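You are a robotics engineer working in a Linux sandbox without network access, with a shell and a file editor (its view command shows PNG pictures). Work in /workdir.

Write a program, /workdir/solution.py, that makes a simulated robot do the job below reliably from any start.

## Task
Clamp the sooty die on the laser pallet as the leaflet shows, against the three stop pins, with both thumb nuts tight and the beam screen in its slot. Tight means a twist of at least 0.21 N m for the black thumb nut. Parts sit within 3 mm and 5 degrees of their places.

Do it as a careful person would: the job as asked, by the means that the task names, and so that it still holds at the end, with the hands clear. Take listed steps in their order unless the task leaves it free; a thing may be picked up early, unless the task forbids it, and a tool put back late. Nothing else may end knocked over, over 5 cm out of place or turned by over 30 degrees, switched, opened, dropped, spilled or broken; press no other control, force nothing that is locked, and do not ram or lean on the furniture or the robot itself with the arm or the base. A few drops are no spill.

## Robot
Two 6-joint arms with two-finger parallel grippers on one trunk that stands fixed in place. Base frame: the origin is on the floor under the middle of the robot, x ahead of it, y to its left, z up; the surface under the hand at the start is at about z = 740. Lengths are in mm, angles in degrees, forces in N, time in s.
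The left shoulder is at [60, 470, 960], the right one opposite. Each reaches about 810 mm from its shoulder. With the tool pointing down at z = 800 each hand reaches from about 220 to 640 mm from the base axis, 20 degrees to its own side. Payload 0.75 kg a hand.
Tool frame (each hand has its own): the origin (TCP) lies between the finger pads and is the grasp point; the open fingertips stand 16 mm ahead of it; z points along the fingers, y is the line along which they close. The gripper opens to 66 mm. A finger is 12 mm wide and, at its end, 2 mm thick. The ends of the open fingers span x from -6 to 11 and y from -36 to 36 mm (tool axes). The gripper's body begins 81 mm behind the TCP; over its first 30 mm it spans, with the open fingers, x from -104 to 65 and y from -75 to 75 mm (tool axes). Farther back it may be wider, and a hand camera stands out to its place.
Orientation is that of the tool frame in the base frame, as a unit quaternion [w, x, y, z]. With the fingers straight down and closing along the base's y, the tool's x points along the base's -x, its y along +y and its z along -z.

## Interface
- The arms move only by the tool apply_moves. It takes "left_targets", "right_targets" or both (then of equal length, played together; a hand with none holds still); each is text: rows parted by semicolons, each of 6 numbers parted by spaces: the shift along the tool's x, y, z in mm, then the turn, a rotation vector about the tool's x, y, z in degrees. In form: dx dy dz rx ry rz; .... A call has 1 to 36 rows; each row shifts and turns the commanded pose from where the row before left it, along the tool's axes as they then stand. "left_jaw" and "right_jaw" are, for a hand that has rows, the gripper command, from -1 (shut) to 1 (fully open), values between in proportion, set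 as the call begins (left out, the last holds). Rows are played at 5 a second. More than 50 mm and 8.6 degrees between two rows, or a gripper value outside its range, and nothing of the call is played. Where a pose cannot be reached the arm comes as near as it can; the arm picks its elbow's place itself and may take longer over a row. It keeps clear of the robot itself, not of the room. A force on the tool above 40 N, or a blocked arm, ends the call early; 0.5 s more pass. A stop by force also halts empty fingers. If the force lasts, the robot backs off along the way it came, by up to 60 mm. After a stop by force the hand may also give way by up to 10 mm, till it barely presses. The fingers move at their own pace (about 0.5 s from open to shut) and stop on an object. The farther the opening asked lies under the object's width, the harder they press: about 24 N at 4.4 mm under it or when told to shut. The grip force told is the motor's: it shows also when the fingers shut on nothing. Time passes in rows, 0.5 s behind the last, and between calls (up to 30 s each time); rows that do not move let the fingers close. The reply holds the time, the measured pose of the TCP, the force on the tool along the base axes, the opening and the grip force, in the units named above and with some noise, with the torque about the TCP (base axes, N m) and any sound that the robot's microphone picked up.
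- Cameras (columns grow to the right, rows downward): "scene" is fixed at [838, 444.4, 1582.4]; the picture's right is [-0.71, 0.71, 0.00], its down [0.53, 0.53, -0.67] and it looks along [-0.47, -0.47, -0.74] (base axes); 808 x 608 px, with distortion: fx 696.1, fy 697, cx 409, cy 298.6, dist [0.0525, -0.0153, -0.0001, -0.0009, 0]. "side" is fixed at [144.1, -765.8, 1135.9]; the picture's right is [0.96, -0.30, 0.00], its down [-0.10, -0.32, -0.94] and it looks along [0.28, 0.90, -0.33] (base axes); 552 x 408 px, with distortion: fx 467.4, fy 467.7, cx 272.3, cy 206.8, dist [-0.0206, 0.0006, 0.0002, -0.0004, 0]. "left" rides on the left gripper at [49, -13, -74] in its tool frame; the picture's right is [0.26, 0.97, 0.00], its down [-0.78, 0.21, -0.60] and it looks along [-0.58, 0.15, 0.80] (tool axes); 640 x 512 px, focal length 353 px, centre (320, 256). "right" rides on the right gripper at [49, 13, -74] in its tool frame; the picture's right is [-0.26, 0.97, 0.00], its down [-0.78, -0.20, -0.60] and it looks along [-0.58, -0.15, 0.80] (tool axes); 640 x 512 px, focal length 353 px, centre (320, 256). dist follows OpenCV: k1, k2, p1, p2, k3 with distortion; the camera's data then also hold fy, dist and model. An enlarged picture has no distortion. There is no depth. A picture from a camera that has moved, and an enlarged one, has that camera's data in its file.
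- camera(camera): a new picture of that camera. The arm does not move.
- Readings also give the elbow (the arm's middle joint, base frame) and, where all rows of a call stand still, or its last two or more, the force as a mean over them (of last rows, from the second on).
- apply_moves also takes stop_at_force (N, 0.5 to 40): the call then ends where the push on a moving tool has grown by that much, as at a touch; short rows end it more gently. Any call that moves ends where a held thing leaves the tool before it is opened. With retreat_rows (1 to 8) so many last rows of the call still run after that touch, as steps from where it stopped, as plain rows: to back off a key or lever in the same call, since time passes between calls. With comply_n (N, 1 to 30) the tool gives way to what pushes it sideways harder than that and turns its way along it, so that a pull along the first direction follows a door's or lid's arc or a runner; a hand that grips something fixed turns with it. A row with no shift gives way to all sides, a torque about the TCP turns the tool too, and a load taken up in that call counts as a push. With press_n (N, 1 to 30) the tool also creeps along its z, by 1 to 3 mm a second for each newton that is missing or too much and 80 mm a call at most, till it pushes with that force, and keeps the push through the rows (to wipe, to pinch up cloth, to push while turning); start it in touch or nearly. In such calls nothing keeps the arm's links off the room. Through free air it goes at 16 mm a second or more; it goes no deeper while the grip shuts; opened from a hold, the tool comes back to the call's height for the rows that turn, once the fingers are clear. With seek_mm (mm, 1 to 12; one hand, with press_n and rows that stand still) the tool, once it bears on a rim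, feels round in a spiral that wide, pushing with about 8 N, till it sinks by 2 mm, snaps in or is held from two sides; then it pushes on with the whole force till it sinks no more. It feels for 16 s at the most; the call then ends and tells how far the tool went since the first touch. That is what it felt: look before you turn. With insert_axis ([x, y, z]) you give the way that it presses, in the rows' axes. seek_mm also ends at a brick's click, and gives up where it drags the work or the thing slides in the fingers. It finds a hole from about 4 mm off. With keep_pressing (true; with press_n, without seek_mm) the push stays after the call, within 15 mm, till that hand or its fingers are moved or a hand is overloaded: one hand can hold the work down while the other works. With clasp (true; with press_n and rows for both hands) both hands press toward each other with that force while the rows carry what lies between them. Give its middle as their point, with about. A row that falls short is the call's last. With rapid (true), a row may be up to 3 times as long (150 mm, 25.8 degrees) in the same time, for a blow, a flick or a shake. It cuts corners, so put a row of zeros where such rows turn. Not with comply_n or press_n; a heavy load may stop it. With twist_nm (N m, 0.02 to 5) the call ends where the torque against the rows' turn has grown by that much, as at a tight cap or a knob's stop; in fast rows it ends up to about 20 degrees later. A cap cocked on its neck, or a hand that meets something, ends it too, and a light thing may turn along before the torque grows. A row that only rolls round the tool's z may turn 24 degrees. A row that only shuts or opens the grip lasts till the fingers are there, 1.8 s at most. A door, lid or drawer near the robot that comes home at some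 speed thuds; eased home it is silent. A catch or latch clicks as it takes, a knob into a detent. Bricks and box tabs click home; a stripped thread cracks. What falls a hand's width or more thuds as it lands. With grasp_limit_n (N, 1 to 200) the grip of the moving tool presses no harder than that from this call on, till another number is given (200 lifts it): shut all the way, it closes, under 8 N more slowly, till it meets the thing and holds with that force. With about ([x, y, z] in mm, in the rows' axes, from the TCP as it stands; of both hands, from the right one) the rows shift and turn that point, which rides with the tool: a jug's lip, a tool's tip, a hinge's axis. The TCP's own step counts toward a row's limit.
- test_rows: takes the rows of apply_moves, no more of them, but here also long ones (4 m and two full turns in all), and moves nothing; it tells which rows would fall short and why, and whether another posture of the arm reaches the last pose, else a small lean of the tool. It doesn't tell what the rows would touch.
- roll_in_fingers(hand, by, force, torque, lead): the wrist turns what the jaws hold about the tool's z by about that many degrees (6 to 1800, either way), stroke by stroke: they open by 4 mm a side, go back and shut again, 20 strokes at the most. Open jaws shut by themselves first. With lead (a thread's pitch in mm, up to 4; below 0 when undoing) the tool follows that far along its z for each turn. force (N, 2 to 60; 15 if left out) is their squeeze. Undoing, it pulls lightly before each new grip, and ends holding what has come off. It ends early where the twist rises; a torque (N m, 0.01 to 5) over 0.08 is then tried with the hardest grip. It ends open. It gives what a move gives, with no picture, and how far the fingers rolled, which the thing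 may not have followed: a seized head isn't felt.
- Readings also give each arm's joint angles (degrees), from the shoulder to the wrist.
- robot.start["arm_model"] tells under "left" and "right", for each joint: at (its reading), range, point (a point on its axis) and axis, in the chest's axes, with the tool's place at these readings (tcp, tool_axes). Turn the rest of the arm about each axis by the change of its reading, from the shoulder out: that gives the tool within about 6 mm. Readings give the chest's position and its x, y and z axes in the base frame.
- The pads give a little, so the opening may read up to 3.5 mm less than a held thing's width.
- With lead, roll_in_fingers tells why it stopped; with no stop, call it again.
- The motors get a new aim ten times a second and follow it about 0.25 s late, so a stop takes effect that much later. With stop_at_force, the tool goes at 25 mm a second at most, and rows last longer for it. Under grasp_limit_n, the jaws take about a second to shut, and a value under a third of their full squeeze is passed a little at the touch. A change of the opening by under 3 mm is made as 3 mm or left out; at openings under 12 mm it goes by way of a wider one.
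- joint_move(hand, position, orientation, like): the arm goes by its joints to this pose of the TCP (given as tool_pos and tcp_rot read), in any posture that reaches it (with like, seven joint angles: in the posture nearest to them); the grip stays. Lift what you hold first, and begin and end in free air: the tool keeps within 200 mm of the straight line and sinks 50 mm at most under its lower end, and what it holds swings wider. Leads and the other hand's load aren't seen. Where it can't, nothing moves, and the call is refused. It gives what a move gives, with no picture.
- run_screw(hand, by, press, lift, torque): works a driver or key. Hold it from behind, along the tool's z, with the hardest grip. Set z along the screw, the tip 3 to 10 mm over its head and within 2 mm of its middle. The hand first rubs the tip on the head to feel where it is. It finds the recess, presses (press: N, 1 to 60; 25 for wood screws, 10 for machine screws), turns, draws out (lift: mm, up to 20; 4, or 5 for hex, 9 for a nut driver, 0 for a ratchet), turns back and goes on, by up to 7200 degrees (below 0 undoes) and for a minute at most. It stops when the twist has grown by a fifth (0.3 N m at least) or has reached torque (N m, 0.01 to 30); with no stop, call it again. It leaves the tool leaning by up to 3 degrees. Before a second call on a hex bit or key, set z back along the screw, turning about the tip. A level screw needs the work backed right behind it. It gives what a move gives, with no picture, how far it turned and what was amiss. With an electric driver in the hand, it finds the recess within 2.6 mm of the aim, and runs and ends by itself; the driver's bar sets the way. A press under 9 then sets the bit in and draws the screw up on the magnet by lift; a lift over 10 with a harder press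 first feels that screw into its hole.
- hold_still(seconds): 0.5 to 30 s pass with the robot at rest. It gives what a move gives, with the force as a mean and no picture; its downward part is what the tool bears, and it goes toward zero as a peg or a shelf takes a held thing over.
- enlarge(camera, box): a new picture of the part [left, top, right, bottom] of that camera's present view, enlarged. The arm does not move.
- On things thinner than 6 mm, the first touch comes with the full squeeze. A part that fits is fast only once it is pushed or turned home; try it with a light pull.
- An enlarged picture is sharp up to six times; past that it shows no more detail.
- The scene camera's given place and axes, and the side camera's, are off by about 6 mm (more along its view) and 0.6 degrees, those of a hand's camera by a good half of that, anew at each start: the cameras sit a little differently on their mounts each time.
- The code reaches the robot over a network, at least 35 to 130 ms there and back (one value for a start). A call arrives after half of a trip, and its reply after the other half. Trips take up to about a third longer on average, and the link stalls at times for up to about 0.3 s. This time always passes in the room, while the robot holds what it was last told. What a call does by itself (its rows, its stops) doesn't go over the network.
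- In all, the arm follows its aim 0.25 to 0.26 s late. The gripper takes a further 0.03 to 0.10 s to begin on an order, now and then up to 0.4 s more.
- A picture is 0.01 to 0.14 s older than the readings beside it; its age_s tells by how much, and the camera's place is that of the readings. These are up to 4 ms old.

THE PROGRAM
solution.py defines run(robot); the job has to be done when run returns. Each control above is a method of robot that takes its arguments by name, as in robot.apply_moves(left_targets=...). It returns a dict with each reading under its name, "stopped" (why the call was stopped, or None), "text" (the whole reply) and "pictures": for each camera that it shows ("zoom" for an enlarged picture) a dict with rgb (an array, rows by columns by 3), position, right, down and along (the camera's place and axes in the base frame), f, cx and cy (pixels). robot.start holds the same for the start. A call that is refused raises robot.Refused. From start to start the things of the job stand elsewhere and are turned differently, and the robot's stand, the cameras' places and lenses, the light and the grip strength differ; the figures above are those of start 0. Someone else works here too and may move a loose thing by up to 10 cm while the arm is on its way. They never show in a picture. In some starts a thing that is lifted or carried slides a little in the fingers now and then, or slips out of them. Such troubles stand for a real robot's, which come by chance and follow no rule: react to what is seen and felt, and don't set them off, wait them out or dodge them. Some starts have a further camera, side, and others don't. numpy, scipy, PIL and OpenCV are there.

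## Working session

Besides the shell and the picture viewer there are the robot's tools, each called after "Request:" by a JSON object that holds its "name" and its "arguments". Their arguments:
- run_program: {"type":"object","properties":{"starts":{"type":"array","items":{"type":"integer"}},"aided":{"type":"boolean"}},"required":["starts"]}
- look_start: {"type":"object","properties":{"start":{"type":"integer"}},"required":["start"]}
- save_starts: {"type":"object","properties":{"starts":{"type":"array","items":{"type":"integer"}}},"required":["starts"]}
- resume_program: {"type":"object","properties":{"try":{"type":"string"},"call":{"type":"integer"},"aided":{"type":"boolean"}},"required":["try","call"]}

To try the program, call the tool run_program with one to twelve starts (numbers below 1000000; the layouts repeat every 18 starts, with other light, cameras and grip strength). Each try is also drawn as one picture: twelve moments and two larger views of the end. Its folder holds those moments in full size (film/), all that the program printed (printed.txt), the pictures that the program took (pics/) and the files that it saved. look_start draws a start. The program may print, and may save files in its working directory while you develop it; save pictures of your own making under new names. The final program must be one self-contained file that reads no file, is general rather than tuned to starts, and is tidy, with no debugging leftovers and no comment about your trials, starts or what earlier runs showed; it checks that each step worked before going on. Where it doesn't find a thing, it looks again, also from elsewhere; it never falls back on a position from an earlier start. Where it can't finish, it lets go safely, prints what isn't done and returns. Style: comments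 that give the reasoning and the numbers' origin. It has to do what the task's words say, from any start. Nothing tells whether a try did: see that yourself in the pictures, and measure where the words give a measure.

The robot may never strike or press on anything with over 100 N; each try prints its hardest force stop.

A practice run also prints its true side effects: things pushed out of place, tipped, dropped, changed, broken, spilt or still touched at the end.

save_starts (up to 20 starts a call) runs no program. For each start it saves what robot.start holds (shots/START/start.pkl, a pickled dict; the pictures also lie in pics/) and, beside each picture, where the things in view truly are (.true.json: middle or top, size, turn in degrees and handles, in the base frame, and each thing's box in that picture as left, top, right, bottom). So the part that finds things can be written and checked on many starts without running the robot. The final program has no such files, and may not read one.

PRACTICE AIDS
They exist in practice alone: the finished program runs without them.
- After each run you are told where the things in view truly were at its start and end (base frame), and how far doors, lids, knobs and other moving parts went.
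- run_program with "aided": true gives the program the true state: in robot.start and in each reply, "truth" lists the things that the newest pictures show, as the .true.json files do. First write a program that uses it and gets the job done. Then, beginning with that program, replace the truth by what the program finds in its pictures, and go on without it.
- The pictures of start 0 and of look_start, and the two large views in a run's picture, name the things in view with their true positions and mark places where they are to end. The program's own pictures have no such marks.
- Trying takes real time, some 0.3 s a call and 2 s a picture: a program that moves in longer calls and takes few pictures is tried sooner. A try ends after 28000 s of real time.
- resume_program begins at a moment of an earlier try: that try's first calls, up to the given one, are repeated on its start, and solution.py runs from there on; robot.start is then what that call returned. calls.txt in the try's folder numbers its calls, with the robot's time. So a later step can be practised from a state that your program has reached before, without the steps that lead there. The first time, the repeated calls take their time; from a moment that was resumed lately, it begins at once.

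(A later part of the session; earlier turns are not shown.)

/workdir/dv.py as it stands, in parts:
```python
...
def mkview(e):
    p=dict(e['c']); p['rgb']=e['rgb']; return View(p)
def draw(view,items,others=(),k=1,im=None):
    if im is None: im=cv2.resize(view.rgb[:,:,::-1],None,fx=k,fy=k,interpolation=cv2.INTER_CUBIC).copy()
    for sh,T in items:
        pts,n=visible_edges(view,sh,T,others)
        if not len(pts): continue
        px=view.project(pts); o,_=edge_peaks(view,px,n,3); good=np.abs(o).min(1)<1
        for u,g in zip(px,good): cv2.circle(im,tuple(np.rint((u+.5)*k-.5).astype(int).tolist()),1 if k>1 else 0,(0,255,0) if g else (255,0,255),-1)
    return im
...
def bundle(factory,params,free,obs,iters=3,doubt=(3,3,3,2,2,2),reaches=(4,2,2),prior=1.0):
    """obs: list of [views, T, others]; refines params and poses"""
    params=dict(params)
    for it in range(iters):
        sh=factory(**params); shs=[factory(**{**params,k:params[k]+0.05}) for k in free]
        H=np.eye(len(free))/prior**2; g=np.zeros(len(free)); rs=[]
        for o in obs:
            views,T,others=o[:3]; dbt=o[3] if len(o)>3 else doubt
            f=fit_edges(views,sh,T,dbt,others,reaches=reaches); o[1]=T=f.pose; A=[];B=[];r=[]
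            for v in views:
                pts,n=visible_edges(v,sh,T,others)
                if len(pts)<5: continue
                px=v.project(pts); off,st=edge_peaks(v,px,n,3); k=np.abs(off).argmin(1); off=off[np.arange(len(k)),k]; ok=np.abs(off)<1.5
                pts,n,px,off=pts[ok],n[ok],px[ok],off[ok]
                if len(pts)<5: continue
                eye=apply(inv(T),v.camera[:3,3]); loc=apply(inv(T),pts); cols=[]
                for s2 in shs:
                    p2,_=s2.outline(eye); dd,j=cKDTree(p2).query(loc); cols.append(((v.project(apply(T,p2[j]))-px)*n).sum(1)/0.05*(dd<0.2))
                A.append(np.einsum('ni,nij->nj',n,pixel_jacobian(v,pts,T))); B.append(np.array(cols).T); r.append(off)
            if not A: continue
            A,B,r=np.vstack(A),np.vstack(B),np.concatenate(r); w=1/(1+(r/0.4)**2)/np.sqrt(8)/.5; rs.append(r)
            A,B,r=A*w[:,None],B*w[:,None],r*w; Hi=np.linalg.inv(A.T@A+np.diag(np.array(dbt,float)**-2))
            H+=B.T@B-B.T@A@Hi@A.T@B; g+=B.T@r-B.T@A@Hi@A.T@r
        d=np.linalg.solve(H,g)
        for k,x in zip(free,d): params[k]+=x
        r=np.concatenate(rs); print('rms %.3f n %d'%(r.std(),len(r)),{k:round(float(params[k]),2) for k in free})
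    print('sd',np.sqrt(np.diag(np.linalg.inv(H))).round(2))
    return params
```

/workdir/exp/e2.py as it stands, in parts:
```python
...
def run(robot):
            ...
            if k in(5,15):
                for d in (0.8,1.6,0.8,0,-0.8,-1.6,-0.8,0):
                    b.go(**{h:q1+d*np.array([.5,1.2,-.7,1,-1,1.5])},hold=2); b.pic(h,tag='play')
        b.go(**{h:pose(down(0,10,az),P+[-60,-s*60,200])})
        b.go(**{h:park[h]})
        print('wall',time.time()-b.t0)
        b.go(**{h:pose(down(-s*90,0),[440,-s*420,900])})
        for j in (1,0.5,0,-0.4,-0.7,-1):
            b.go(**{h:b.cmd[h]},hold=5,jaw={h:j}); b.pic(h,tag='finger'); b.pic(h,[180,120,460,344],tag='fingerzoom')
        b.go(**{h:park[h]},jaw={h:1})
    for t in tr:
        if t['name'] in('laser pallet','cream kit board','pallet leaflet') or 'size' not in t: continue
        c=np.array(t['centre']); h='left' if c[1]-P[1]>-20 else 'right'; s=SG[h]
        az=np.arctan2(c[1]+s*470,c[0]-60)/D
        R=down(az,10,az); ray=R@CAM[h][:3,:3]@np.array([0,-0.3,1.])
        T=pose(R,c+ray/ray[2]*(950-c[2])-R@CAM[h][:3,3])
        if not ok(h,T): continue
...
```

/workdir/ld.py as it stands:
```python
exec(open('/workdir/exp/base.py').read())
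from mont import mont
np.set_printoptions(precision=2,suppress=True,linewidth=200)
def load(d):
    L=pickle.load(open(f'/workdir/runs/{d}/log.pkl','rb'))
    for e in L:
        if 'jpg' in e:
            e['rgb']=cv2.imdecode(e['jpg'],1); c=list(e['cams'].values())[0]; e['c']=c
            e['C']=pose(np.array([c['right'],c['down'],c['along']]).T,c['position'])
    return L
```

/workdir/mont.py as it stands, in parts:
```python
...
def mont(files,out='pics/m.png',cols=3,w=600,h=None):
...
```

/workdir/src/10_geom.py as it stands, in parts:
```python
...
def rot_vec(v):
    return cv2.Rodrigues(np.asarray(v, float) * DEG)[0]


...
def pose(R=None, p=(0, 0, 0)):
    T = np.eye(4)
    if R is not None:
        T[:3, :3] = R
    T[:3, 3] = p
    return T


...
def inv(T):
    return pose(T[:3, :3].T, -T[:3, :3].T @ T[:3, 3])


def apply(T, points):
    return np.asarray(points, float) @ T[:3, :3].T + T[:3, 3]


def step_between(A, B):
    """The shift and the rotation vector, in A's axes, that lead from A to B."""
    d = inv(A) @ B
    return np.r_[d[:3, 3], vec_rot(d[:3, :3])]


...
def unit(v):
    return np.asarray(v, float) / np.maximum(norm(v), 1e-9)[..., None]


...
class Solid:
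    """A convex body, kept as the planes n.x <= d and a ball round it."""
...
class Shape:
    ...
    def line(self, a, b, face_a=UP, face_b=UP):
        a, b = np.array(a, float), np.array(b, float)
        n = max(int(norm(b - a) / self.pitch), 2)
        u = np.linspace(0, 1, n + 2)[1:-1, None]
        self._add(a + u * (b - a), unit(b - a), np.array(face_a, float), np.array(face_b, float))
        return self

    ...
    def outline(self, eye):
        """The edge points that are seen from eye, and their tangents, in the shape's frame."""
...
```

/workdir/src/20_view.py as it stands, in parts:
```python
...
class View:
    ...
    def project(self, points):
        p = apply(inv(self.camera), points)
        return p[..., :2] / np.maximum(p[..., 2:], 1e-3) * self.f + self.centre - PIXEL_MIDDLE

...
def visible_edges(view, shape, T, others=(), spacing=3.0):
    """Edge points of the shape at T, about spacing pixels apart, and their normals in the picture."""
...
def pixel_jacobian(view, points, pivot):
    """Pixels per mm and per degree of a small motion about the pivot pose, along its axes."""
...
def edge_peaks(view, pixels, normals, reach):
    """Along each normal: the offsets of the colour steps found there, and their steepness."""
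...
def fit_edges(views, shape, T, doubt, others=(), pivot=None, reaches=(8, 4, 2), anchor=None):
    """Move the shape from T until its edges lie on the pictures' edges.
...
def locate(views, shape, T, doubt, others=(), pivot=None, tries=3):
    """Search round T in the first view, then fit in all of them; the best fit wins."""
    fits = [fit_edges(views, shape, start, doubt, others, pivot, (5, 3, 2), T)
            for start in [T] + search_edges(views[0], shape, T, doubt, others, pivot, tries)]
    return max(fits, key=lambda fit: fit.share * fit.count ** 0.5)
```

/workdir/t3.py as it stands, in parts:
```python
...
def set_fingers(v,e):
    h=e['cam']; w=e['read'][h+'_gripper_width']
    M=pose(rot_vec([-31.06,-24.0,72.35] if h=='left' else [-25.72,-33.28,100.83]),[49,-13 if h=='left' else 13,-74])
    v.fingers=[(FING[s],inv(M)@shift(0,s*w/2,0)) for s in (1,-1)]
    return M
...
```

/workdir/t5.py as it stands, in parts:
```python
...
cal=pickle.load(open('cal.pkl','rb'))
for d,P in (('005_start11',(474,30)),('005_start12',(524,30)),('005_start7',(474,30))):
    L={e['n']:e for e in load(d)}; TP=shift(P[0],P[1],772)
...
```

```bash
cd /workdir; cat >> src/10_geom.py <<'EOF'

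    def wedge(self, near, far):
        """The body between two matching outlines, with the near outline's edges and the long ones."""
        near, far = np.array(near, float), np.array(far, float)
        solid = Solid(np.vstack([near, far]))
        self.solids.append(solid)

        def face(a, b, c):
            n = unit(np.cross(b - a, c - a))
            return n if n @ (a - solid.corners.mean(0)) > 0 else -n

        end = face(*near[:3])
        sides = [face(near[i - 1], far[i], far[i - 1]) for i in range(len(near))]
        for i in range(len(near)):
            self.line(near[i - 1], near[i], end, sides[i])
            self.line(near[i - 1], far[i - 1], sides[i - 1], sides[i])
        return self
EOF
cat > t7.py <<'EOF'
exec(open('dv.py').read())
MN={'left':pose(rot_vec([-31.06,-24.0,72.35]),[49,-13,-74]),'right':pose(rot_vec([-25.72,-33.28,100.83]),[49,13,-74])}
def fac(w,xa,xb,y0,y1,xc,xd,y2,y3,xe,y4):
    s=Shape(0.7)
    for g in (1,-1):
        s.wedge([(x,g*(w/2+y),16) for x,y in ((xa,y0),(xb,y0),(xb,y1),(xa,y1))],[(x,g*(w/2+y),-14) for x,y in ((xc,y4),(xd,y2),(xe,y3),(xc,y3))])
    return s
p=dict(xa=-2.5,xb=7.5,y0=0,y1=1.5,xc=-14,xd=19,y2=3,y3=16,xe=19,y4=3)
O=[]
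for d in ('005_start11','005_start12','005_start7'):
    for e in load(d):
        if e.get('tag')=='fingerzoom':
            v=mkview(e); v.camera=MN[e['cam']]; O.append([v,np.eye(4),e['read'][e['cam']+'_gripper_width'],d,e['cam']])
O=[o for o in O if o[2]>15]
ims=[]
for o in O:
    if o[2]>60:
        f=locate([o[0]],fac(o[2],**p),np.eye(4),(4,4,4,.3,.3,.3),pivot=MN[o[4]]); T=f.pose; print(f.share,step_between(np.eye(4),T))
    o[1]=T
# per-observation opening: wrap the factory
free=['xa','y1','xc','xd','y2','y3','y4']
for it in range(6):
    H=np.eye(len(free))/9; g=np.zeros(len(free)); rs=[]
    for o in O:
        v,T,w=o[:3]; sh=fac(w,**p); dbt=np.array((4,4,4,.3,.3,.3))
        T=o[1]=fit_edges([v],sh,T,dbt,pivot=MN[o[4]],anchor=np.eye(4),reaches=(12,6) if it<2 else (4,2)).pose
        pts,n=visible_edges(v,sh,T); px=v.project(pts); R=14 if it<2 else 5 if it<4 else 2
        off,st=edge_peaks(v,px,n,R); k=(np.abs(off)/(st+1)).argmin(1); off=off[np.arange(len(k)),k]; ok=(np.abs(off)<R)&(st[np.arange(len(k)),k]>5)
        pts,n,px,off=pts[ok],n[ok],px[ok],off[ok]; eye=apply(inv(T),v.camera[:3,3]); loc=apply(inv(T),pts); cols=[]
        for k in free:
            p2,_=fac(w,**{**p,k:p[k]+.05,**({'xe':p['xe']+.05} if k=='xd' else {})}).outline(eye); dd,j=cKDTree(p2).query(loc); cols.append(((v.project(apply(T,p2[j]))-px)*n).sum(1)/.05*(dd<.2))
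        A=np.einsum('ni,nij->nj',n,pixel_jacobian(v,pts,T)); B=np.array(cols).T; wt=1/np.sqrt(1+(off/(R/4))**2); A,B,r=A*wt[:,None],B*wt[:,None],off*wt
        Hi=np.linalg.inv(A.T@A+np.diag(dbt**-2.)*4); H+=B.T@B-B.T@A@Hi@A.T@B; g+=B.T@r-B.T@A@Hi@A.T@r; rs.append(off)
    for k,x in zip(free,np.linalg.solve(H,g)): p[k]+=x
    p['xe']=p['xd']
    print(np.concatenate(rs).std(),{k:round(float(x),2) for k,x in p.items()})
for o in O: print(o[3:],o[2],step_between(MN[o[4]],inv(o[1])@MN[o[4]]),(inv(o[1])@MN[o[4]])[:3,3])
mont([draw(o[0],[(fac(o[2],**p),o[1])]) for o in O[0:24:4]],cols=3,w=640)
EOF
python3 t7.py
```

```text
0.7808219178082192 [ 1.6   1.05  3.66  0.31 -0.4  -0.04]
0.7244094488188977 [ 0.6   3.37 -2.18 -0.5  -0.38  0.05]
0.875 [ 7.18  0.73 -6.01  0.08 -0.21  0.16]
0.732824427480916 [ 1.34  4.17  6.87 -0.28 -0.22 -0.19]
0.8135593220338984 [ 2.43 -1.78 -1.32  0.32 -0.29  0.08]
0.6510416666666666 [-6.53 -2.05  4.27 -0.12 -0.62 -0.22]
3.643569102769558 {'xa': -2.78, 'xb': 7.5, 'y0': 0.0, 'y1': -1.79, 'xc': -12.71, 'xd': 17.16, 'y2': 6.73, 'y3': 11.83, 'xe': 17.16, 'y4': 2.71}
4.483007675455792 {'xa': -4.47, 'xb': 7.5, 'y0': 0.0, 'y1': 0.42, 'xc': -14.66, 'xd': 14.96, 'y2': 11.01, 'y3': 11.62, 'xe': 14.96, 'y4': 3.16}
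1.3132809430712198 {'xa': -4.12, 'xb': 7.5, 'y0': 0.0, 'y1': 0.09, 'xc': -14.67, 'xd': 14.28, 'y2': 12.31, 'y3': 12.3, 'xe': 14.28, 'y4': 3.1}
1.0289296752210892 {'xa': -3.82, 'xb': 7.5, 'y0': 0.0, 'y1': 0.03, 'xc': -14.3, 'xd': 14.22, 'y2': 12.33, 'y3': 12.31, 'xe': 14.22, 'y4': 3.02}
0.3111304324455327 {'xa': -3.85, 'xb': 7.5, 'y0': 0.0, 'y1': 0.07, 'xc': -14.22, 'xd': 14.15, 'y2': 12.33, 'y3': 12.33, 'xe': 14.15, 'y4': 2.98}
0.29803231103035654 {'xa': -3.87, 'xb': 7.5, 'y0': 0.0, 'y1': 0.02, 'xc': -14.19, 'xd': 14.09, 'y2': 12.34, 'y3': 12.33, 'xe': 14.09, 'y4': 2.96}
['005_start11', 'left'] 66.0 [-1.56  2.76 -0.78 -0.1  -0.02 -0.23] [ 46.91 -14.05 -76.27]
['005_start11', 'left'] 50.2 [-2.32  2.28 -1.18 -0.47  0.4  -0.33] [ 47.32 -14.95 -76.31]
['005_start11', 'left'] 33.0 [-0.12  0.61  5.92 -0.46 -0.29  0.32] [ 45.08 -12.09 -69.61]
['005_start11', 'left'] 20.1 [-1.78  1.43  4.23 -0.31  0.43 -0.57] [ 45.   -13.78 -71.46]
['005_start11', 'right'] 66.0 [-2.87 -0.27  3.83 -0.01 -0.03  0.16] [ 47.73   9.7  -70.76]
['005_start11', 'right'] 50.2 [-2.41 -0.62  3.55 -0.28 -0.33  0.25] [ 48.05  10.26 -70.77]
['005_start11', 'right'] 33.0 [-3.49  0.63 -0.86 -0.41 -0.1  -0.16] [ 49.9    9.62 -75.06]
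['005_start11', 'right'] 20.1 [-3.67 -2.4  12.07 -0.34  0.12 -0.36] [ 44.84   8.12 -62.87]
['005_start12', 'left'] 66.0 [-0.5   4.35  2.51 -0.08 -0.05  0.18] [ 44.05 -12.2  -74.57]
['005_start12', 'left'] 49.9 [-1.09  3.32  4.05 -0.32 -0.23  0.07] [ 43.81 -12.75 -72.73]
['005_start12', 'left'] 33.0 [-1.63  3.56  2.15 -0.44 -0.12 -0.08] [ 44.58 -13.51 -74.4 ]
['005_start12', 'left'] 20.0 [-1.75  0.85 11.82 -0.42 -0.09 -0.48] [ 41.08 -12.72 -65.02]
['005_start12', 'right'] 66.0 [-4.82  4.25  0.83 -0.34  0.22  0.14] [ 46.46   7.34 -75.86]
['005_start12', 'right'] 49.9 [-4.29  3.67  0.86 -0.67  0.1   0.21] [ 46.76   7.96 -75.49]
['005_start12', 'right'] 33.0 [-4.12  3.26  2.05 -0.78  0.05  0.19] [ 46.34   8.03 -74.29]
['005_start12', 'right'] 20.0 [-4.51  2.05  7.74 -0.72  0.31 -0.09] [ 44.1    7.04 -69.01]
['005_start7', 'left'] 66.0 [ 0.98  1.32  4.03  0.02 -0.02 -0.35] [ 45.91 -11.17 -71.55]
['005_start7', 'left'] 50.0 [ 0.55  0.85  4.18 -0.26  0.26 -0.45] [ 46.07 -11.66 -71.15]
['005_start7', 'left'] 33.0 [ 1.67  2.55 -1.21 -0.3   0.01 -0.07] [ 48.15 -11.04 -76.49]
['005_start7', 'left'] 20.1 [ 1.65 -0.59 11.39 -0.2  -0.04 -0.11] [ 43.32  -9.79 -64.5 ]
['005_start7', 'right'] 66.0 [-0.59 -3.97 -2.98 -0.08  0.1  -0.  ] [ 53.95  13.7  -74.03]
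['005_start7', 'right'] 50.0 [-2.01 -4.69  0.54 -0.12  0.56 -0.61] [ 52.84  11.94 -70.77]
['005_start7', 'right'] 33.0 [-0.44 -4.11 -0.46  0.    0.09  0.04] [ 52.57  13.49 -71.92]
['005_start7', 'right'] 20.1 [-0.41 -4.32  2.66  0.14  0.09  0.15] [ 50.92  13.09 -69.29]
```

View /workdir/pics/m.png

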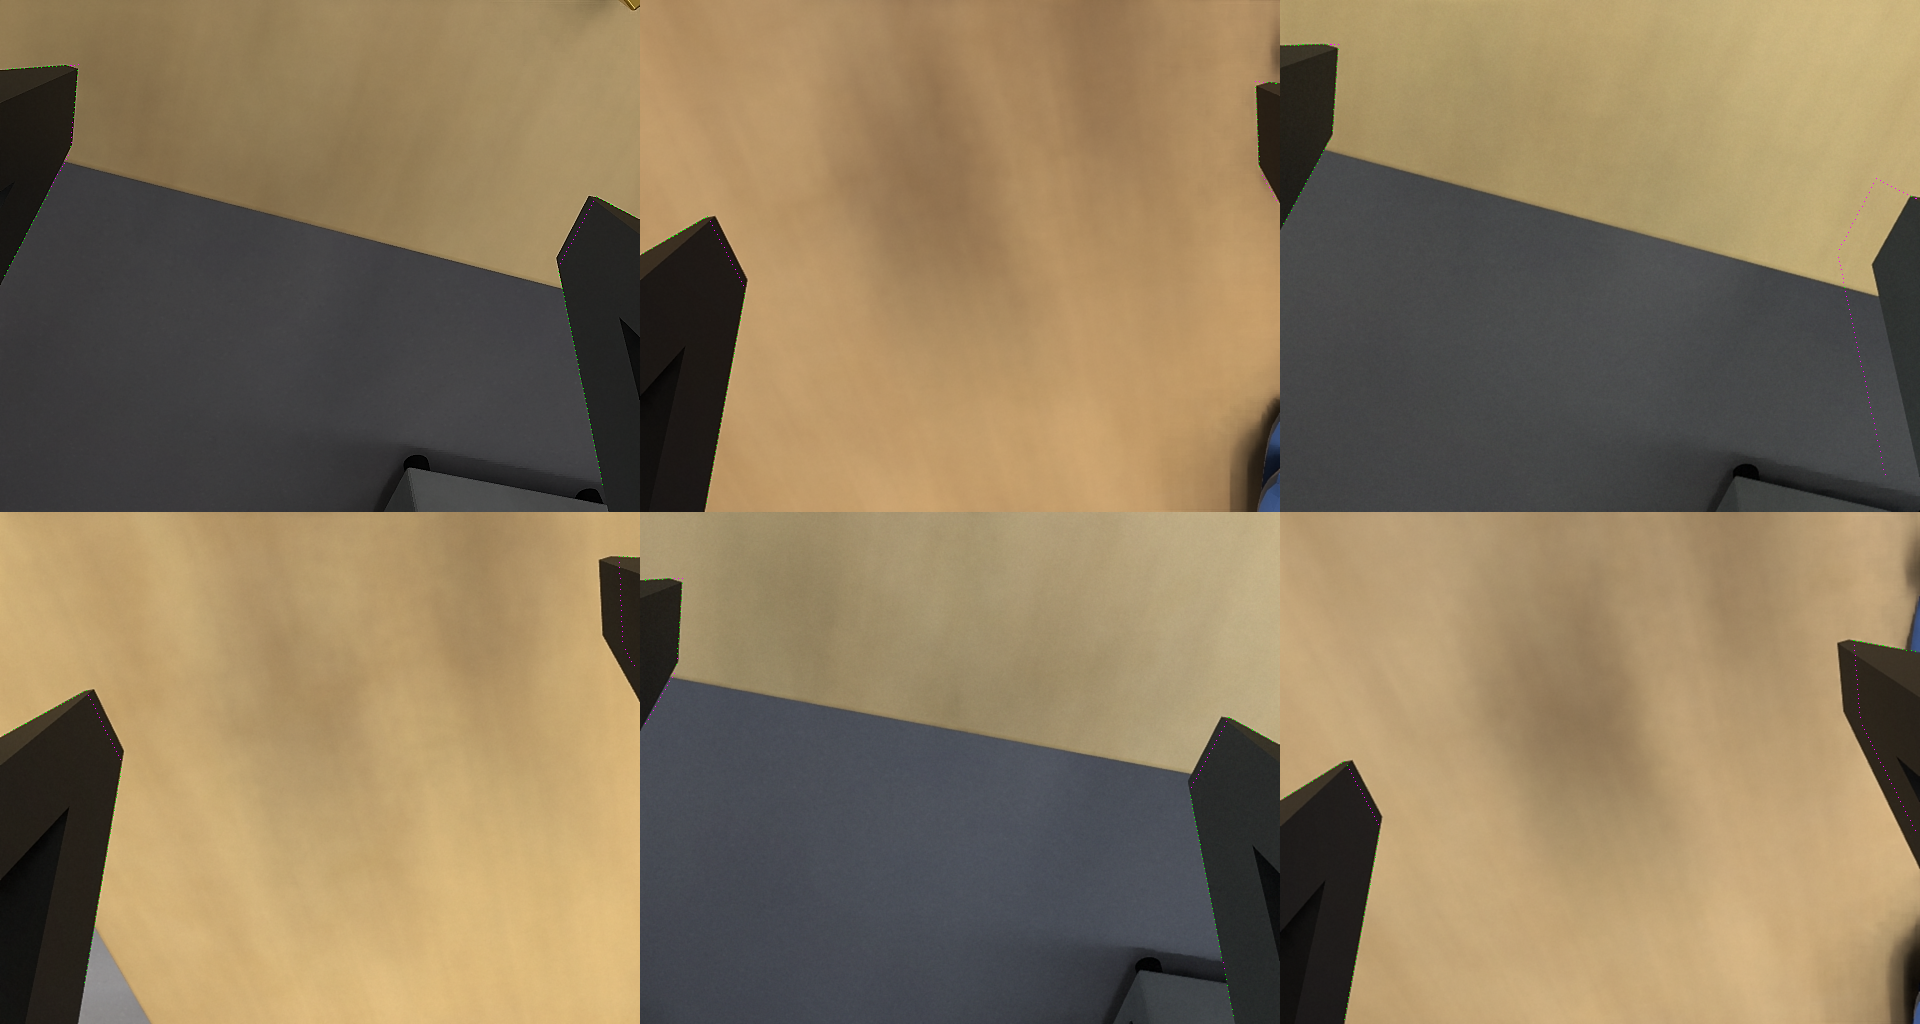

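```bash
cd /workdir; ls; cat src/00_head.py src/10_geom.py
```

```text
all_truth.txt
cal.pkl
cal2.pkl
dv.py
exp
ld.py
mont.py
pics
runs
shots
solution.py
src
start0
t1.py
t2.py
t3.py
t4.py
t5.py
t6.py
t7.py
import itertools

import cv2
import numpy as np
from scipy.spatial import ConvexHull
from scipy.spatial.transform import Rotation

# ---------------------------------------------------------------------------
# Poses. Lengths are in mm, angles in degrees; a pose is a 4 x 4 matrix.
# ---------------------------------------------------------------------------

DEG = np.pi / 180
UP = np.array([0.0, 0.0, 1.0])


def rot_x(a):
    c, s = np.cos(a * DEG), np.sin(a * DEG)
    return np.array([[1, 0, 0], [0, c, -s], [0, s, c]])


def rot_y(a):
    c, s = np.cos(a * DEG), np.sin(a * DEG)
    return np.array([[c, 0, s], [0, 1, 0], [-s, 0, c]])


def rot_z(a):
    c, s = np.cos(a * DEG), np.sin(a * DEG)
    return np.array([[c, -s, 0], [s, c, 0], [0, 0, 1]])


def rot_vec(v):
    return cv2.Rodrigues(np.asarray(v, float) * DEG)[0]


def vec_rot(R):
    return Rotation.from_matrix(R).as_rotvec() / DEG


def pose(R=None, p=(0, 0, 0)):
    T = np.eye(4)
    if R is not None:
        T[:3, :3] = R
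    T[:3, 3] = p
    return T


def shift(x=0.0, y=0.0, z=0.0):
    return pose(None, (x, y, z))


def inv(T):
    return pose(T[:3, :3].T, -T[:3, :3].T @ T[:3, 3])


def apply(T, points):
    return np.asarray(points, float) @ T[:3, :3].T + T[:3, 3]


def step_between(A, B):
    """The shift and the rotation vector, in A's axes, that lead from A to B."""
    d = inv(A) @ B
    return np.r_[d[:3, 3], vec_rot(d[:3, :3])]


def stepped(A, step):
    return A @ pose(rot_vec(step[3:]), step[:3])


def turned_about(R, point):
    return pose(R, point - R @ point)


def norm(v):
    return np.linalg.norm(v, axis=-1)


def unit(v):
    return np.asarray(v, float) / np.maximum(norm(v), 1e-9)[..., None]


def angle_between(a, b):
    return np.arccos(np.clip(unit(a) @ unit(b), -1, 1)) / DEG


def heading(v):
    return np.arctan2(v[1], v[0]) / DEG


def wrap(a, period=360):
    return (a + period / 2) % period - period / 2


def shortest_turn(a, b):
    """The least rotation that takes the direction a to the direction b."""
    axis = np.cross(a, b)
    if norm(axis) < 1e-8:
        axis = np.cross(a, (0.6, 0.48, 0.64))
    return rot_vec(unit(axis) * angle_between(a, b))


# ---------------------------------------------------------------------------
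# Shapes: convex solids, which hide things and can be hit, and the edges that
# a camera can see on them.
# ---------------------------------------------------------------------------

class Solid:
    """A convex body, kept as the planes n.x <= d and a ball round it."""

    def __init__(self, corners):
        corners = np.asarray(corners, float)
        planes = np.unique(ConvexHull(corners).equations.round(5), axis=0)
        self.n, self.d = planes[:, :3], -planes[:, 3]
        self.corners = corners
        self.middle = (corners.min(0) + corners.max(0)) / 2
        self.radius = norm(corners - self.middle).max()

    def distance(self, points):
        """Signed distance; near corners it errs on the small, safe side."""
        return (points @ self.n.T - self.d).max(-1)

    def hides(self, points, eye, grow):
        ray = eye - points
        to_middle = self.middle - points
        along = np.clip((to_middle * ray).sum(1) / (ray * ray).sum(1), 0, 1)
        near = norm(to_middle - along[:, None] * ray) < self.radius + 2 * max(grow, 0)
        hidden = np.zeros(len(points), bool)
        if near.any():
            room = self.d + grow - points[near] @ self.n.T
            rate = ray[near] @ self.n.T
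            rate[np.abs(rate) < 1e-9] = 1e-9
            t = room / rate
            enter = np.where(rate < 0, t, 0).max(1)
            leave = np.where(rate > 0, t, 1).min(1)
            hidden[near] = np.maximum(enter, 0) < np.minimum(leave, 1)
        return hidden


def box_corners(low, high):
    return np.array(list(itertools.product(*zip(low, high))), float)


class Shape:
    def __init__(self, pitch=1.0):
        self.pitch = pitch      # spacing of the edge points
        self.solids = []
        self.walls = []         # round walls, whose outline depends on the view
        self.edges = np.zeros((0, 4, 3))   # point, tangent, normals of both faces

    def _add(self, *columns):
        self.edges = np.vstack([self.edges, np.stack(np.broadcast_arrays(*columns), 1)])

    def line(self, a, b, face_a=UP, face_b=UP):
        a, b = np.array(a, float), np.array(b, float)
        n = max(int(norm(b - a) / self.pitch), 2)
        u = np.linspace(0, 1, n + 2)[1:-1, None]
        self._add(a + u * (b - a), unit(b - a), np.array(face_a, float), np.array(face_b, float))
        return self

    def circle(self, centre, radius, face_a=(0, 1), face_b=(0, 1)):
        """The faces' normals are given as (outward, upward)."""
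        a = np.linspace(0, 2 * np.pi, max(int(7 * radius / min(self.pitch, 1)), 16), endpoint=False)
        out = np.c_[np.cos(a), np.sin(a), 0 * a]
        self._add(centre + radius * out, np.cross(UP, out),
                  face_a[0] * out + face_a[1] * UP, face_b[0] * out + face_b[1] * UP)
        return self

    def rectangle(self, low, high, z):
        c = [(low[0], low[1], z), (high[0], low[1], z), (high[0], high[1], z), (low[0], high[1], z)]
        for i in range(4):
            self.line(c[i - 1], c[i])
        return self

    def block(self, low, high):
        self.solids.append(Solid(box_corners(low, high)))
        return self

    def box(self, low, high, rounding=0.0):
        """A box and its twelve edges. A rounded edge is seen 0.3 of its radius inside."""
        ends, axes = np.array([low, high], float), np.eye(3)
        for k in range(3):
            i, j = (k + 1) % 3, (k + 2) % 3
            for u, v in itertools.product((0, 1), repeat=2):
                a, b = ends.copy()
                a[i] = b[i] = ends[u, i] - (2 * u - 1) * 0.3 * rounding
                a[j] = b[j] = ends[v, j] - (2 * v - 1) * 0.3 * rounding
                self.line(a, b, axes[i] * (2 * u - 1), axes[j] * (2 * v - 1))
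        return self.block(ends[0] + 0.3 * rounding, ends[1] - 0.3 * rounding)

    def lathe(self, profile, at=(0, 0, 0)):
        """A convex body of revolution; profile is its (radius, z) from the foot up."""
        profile, at = np.array(profile, float), np.array(at, float)
        slope = unit(np.diff(profile, axis=0))
        faces = [(0, -1)] + [(dz, -dr) for dr, dz in slope] + [(0, 1)]
        for k, (r, z) in enumerate(profile):
            self.circle(at + z * UP, r, faces[k], faces[k + 1])
        for (r0, z0), (r1, z1) in zip(profile, profile[1:]):
            if r0 == r1:
                self.walls.append((at, r0, z0, z1))
        a = np.linspace(0, 2 * np.pi, 16, endpoint=False)
        self.solids.append(Solid(np.vstack([at + np.c_[r * np.cos(a), r * np.sin(a), 0 * a + z]
                                            for r, z in profile])))
        return self

    def hides(self, points, eye, grow):
        hidden = np.zeros(len(points), bool)
        for solid in self.solids:
            hidden |= solid.hides(points, eye, grow)
        return hidden

    def distance(self, points):
        return np.min([solid.distance(points) for solid in self.solids], axis=0)

    def outline(self, eye):
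        """The edge points that are seen from eye, and their tangents, in the shape's frame."""
        sight = unit(eye - self.edges[:, 0])
        facing = np.maximum((sight * self.edges[:, 2]).sum(1), (sight * self.edges[:, 3]).sum(1))
        points, tangents = [self.edges[facing > 0.05, 0]], [self.edges[facing > 0.05, 1]]
        for at, r, z0, z1 in self.walls:
            off = (eye - at)[:2]
            if norm(off) > 1.5 * r:
                z = np.linspace(z0, z1, int((z1 - z0) / min(self.pitch, 1)) + 3)[1:-1]
                for side in (-1, 1):
                    a = np.arctan2(off[1], off[0]) + side * np.arccos(r / norm(off))
                    points.append(at + np.c_[0 * z + r * np.cos(a), 0 * z + r * np.sin(a), z])
                    tangents.append(np.tile(UP, (len(z), 1)))
        points, tangents = np.vstack(points), np.vstack(tangents)
        seen = ~self.hides(points, eye, -0.12)
        return points[seen], tangents[seen]

    def wedge(self, near, far):
        """The body between two matching outlines, with the near outline's edges and the long ones."""
        near, far = np.array(near, float), np.array(far, float)
        solid = Solid(np.vstack([near, far]))
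        self.solids.append(solid)

        def face(a, b, c):
            n = unit(np.cross(b - a, c - a))
            return n if n @ (a - solid.corners.mean(0)) > 0 else -n

        end = face(*near[:3])
        sides = [face(near[i - 1], far[i], far[i - 1]) for i in range(len(near))]
        for i in range(len(near)):
            self.line(near[i - 1], near[i], end, sides[i])
            self.line(near[i - 1], far[i - 1], sides[i - 1], sides[i])
        return self
```

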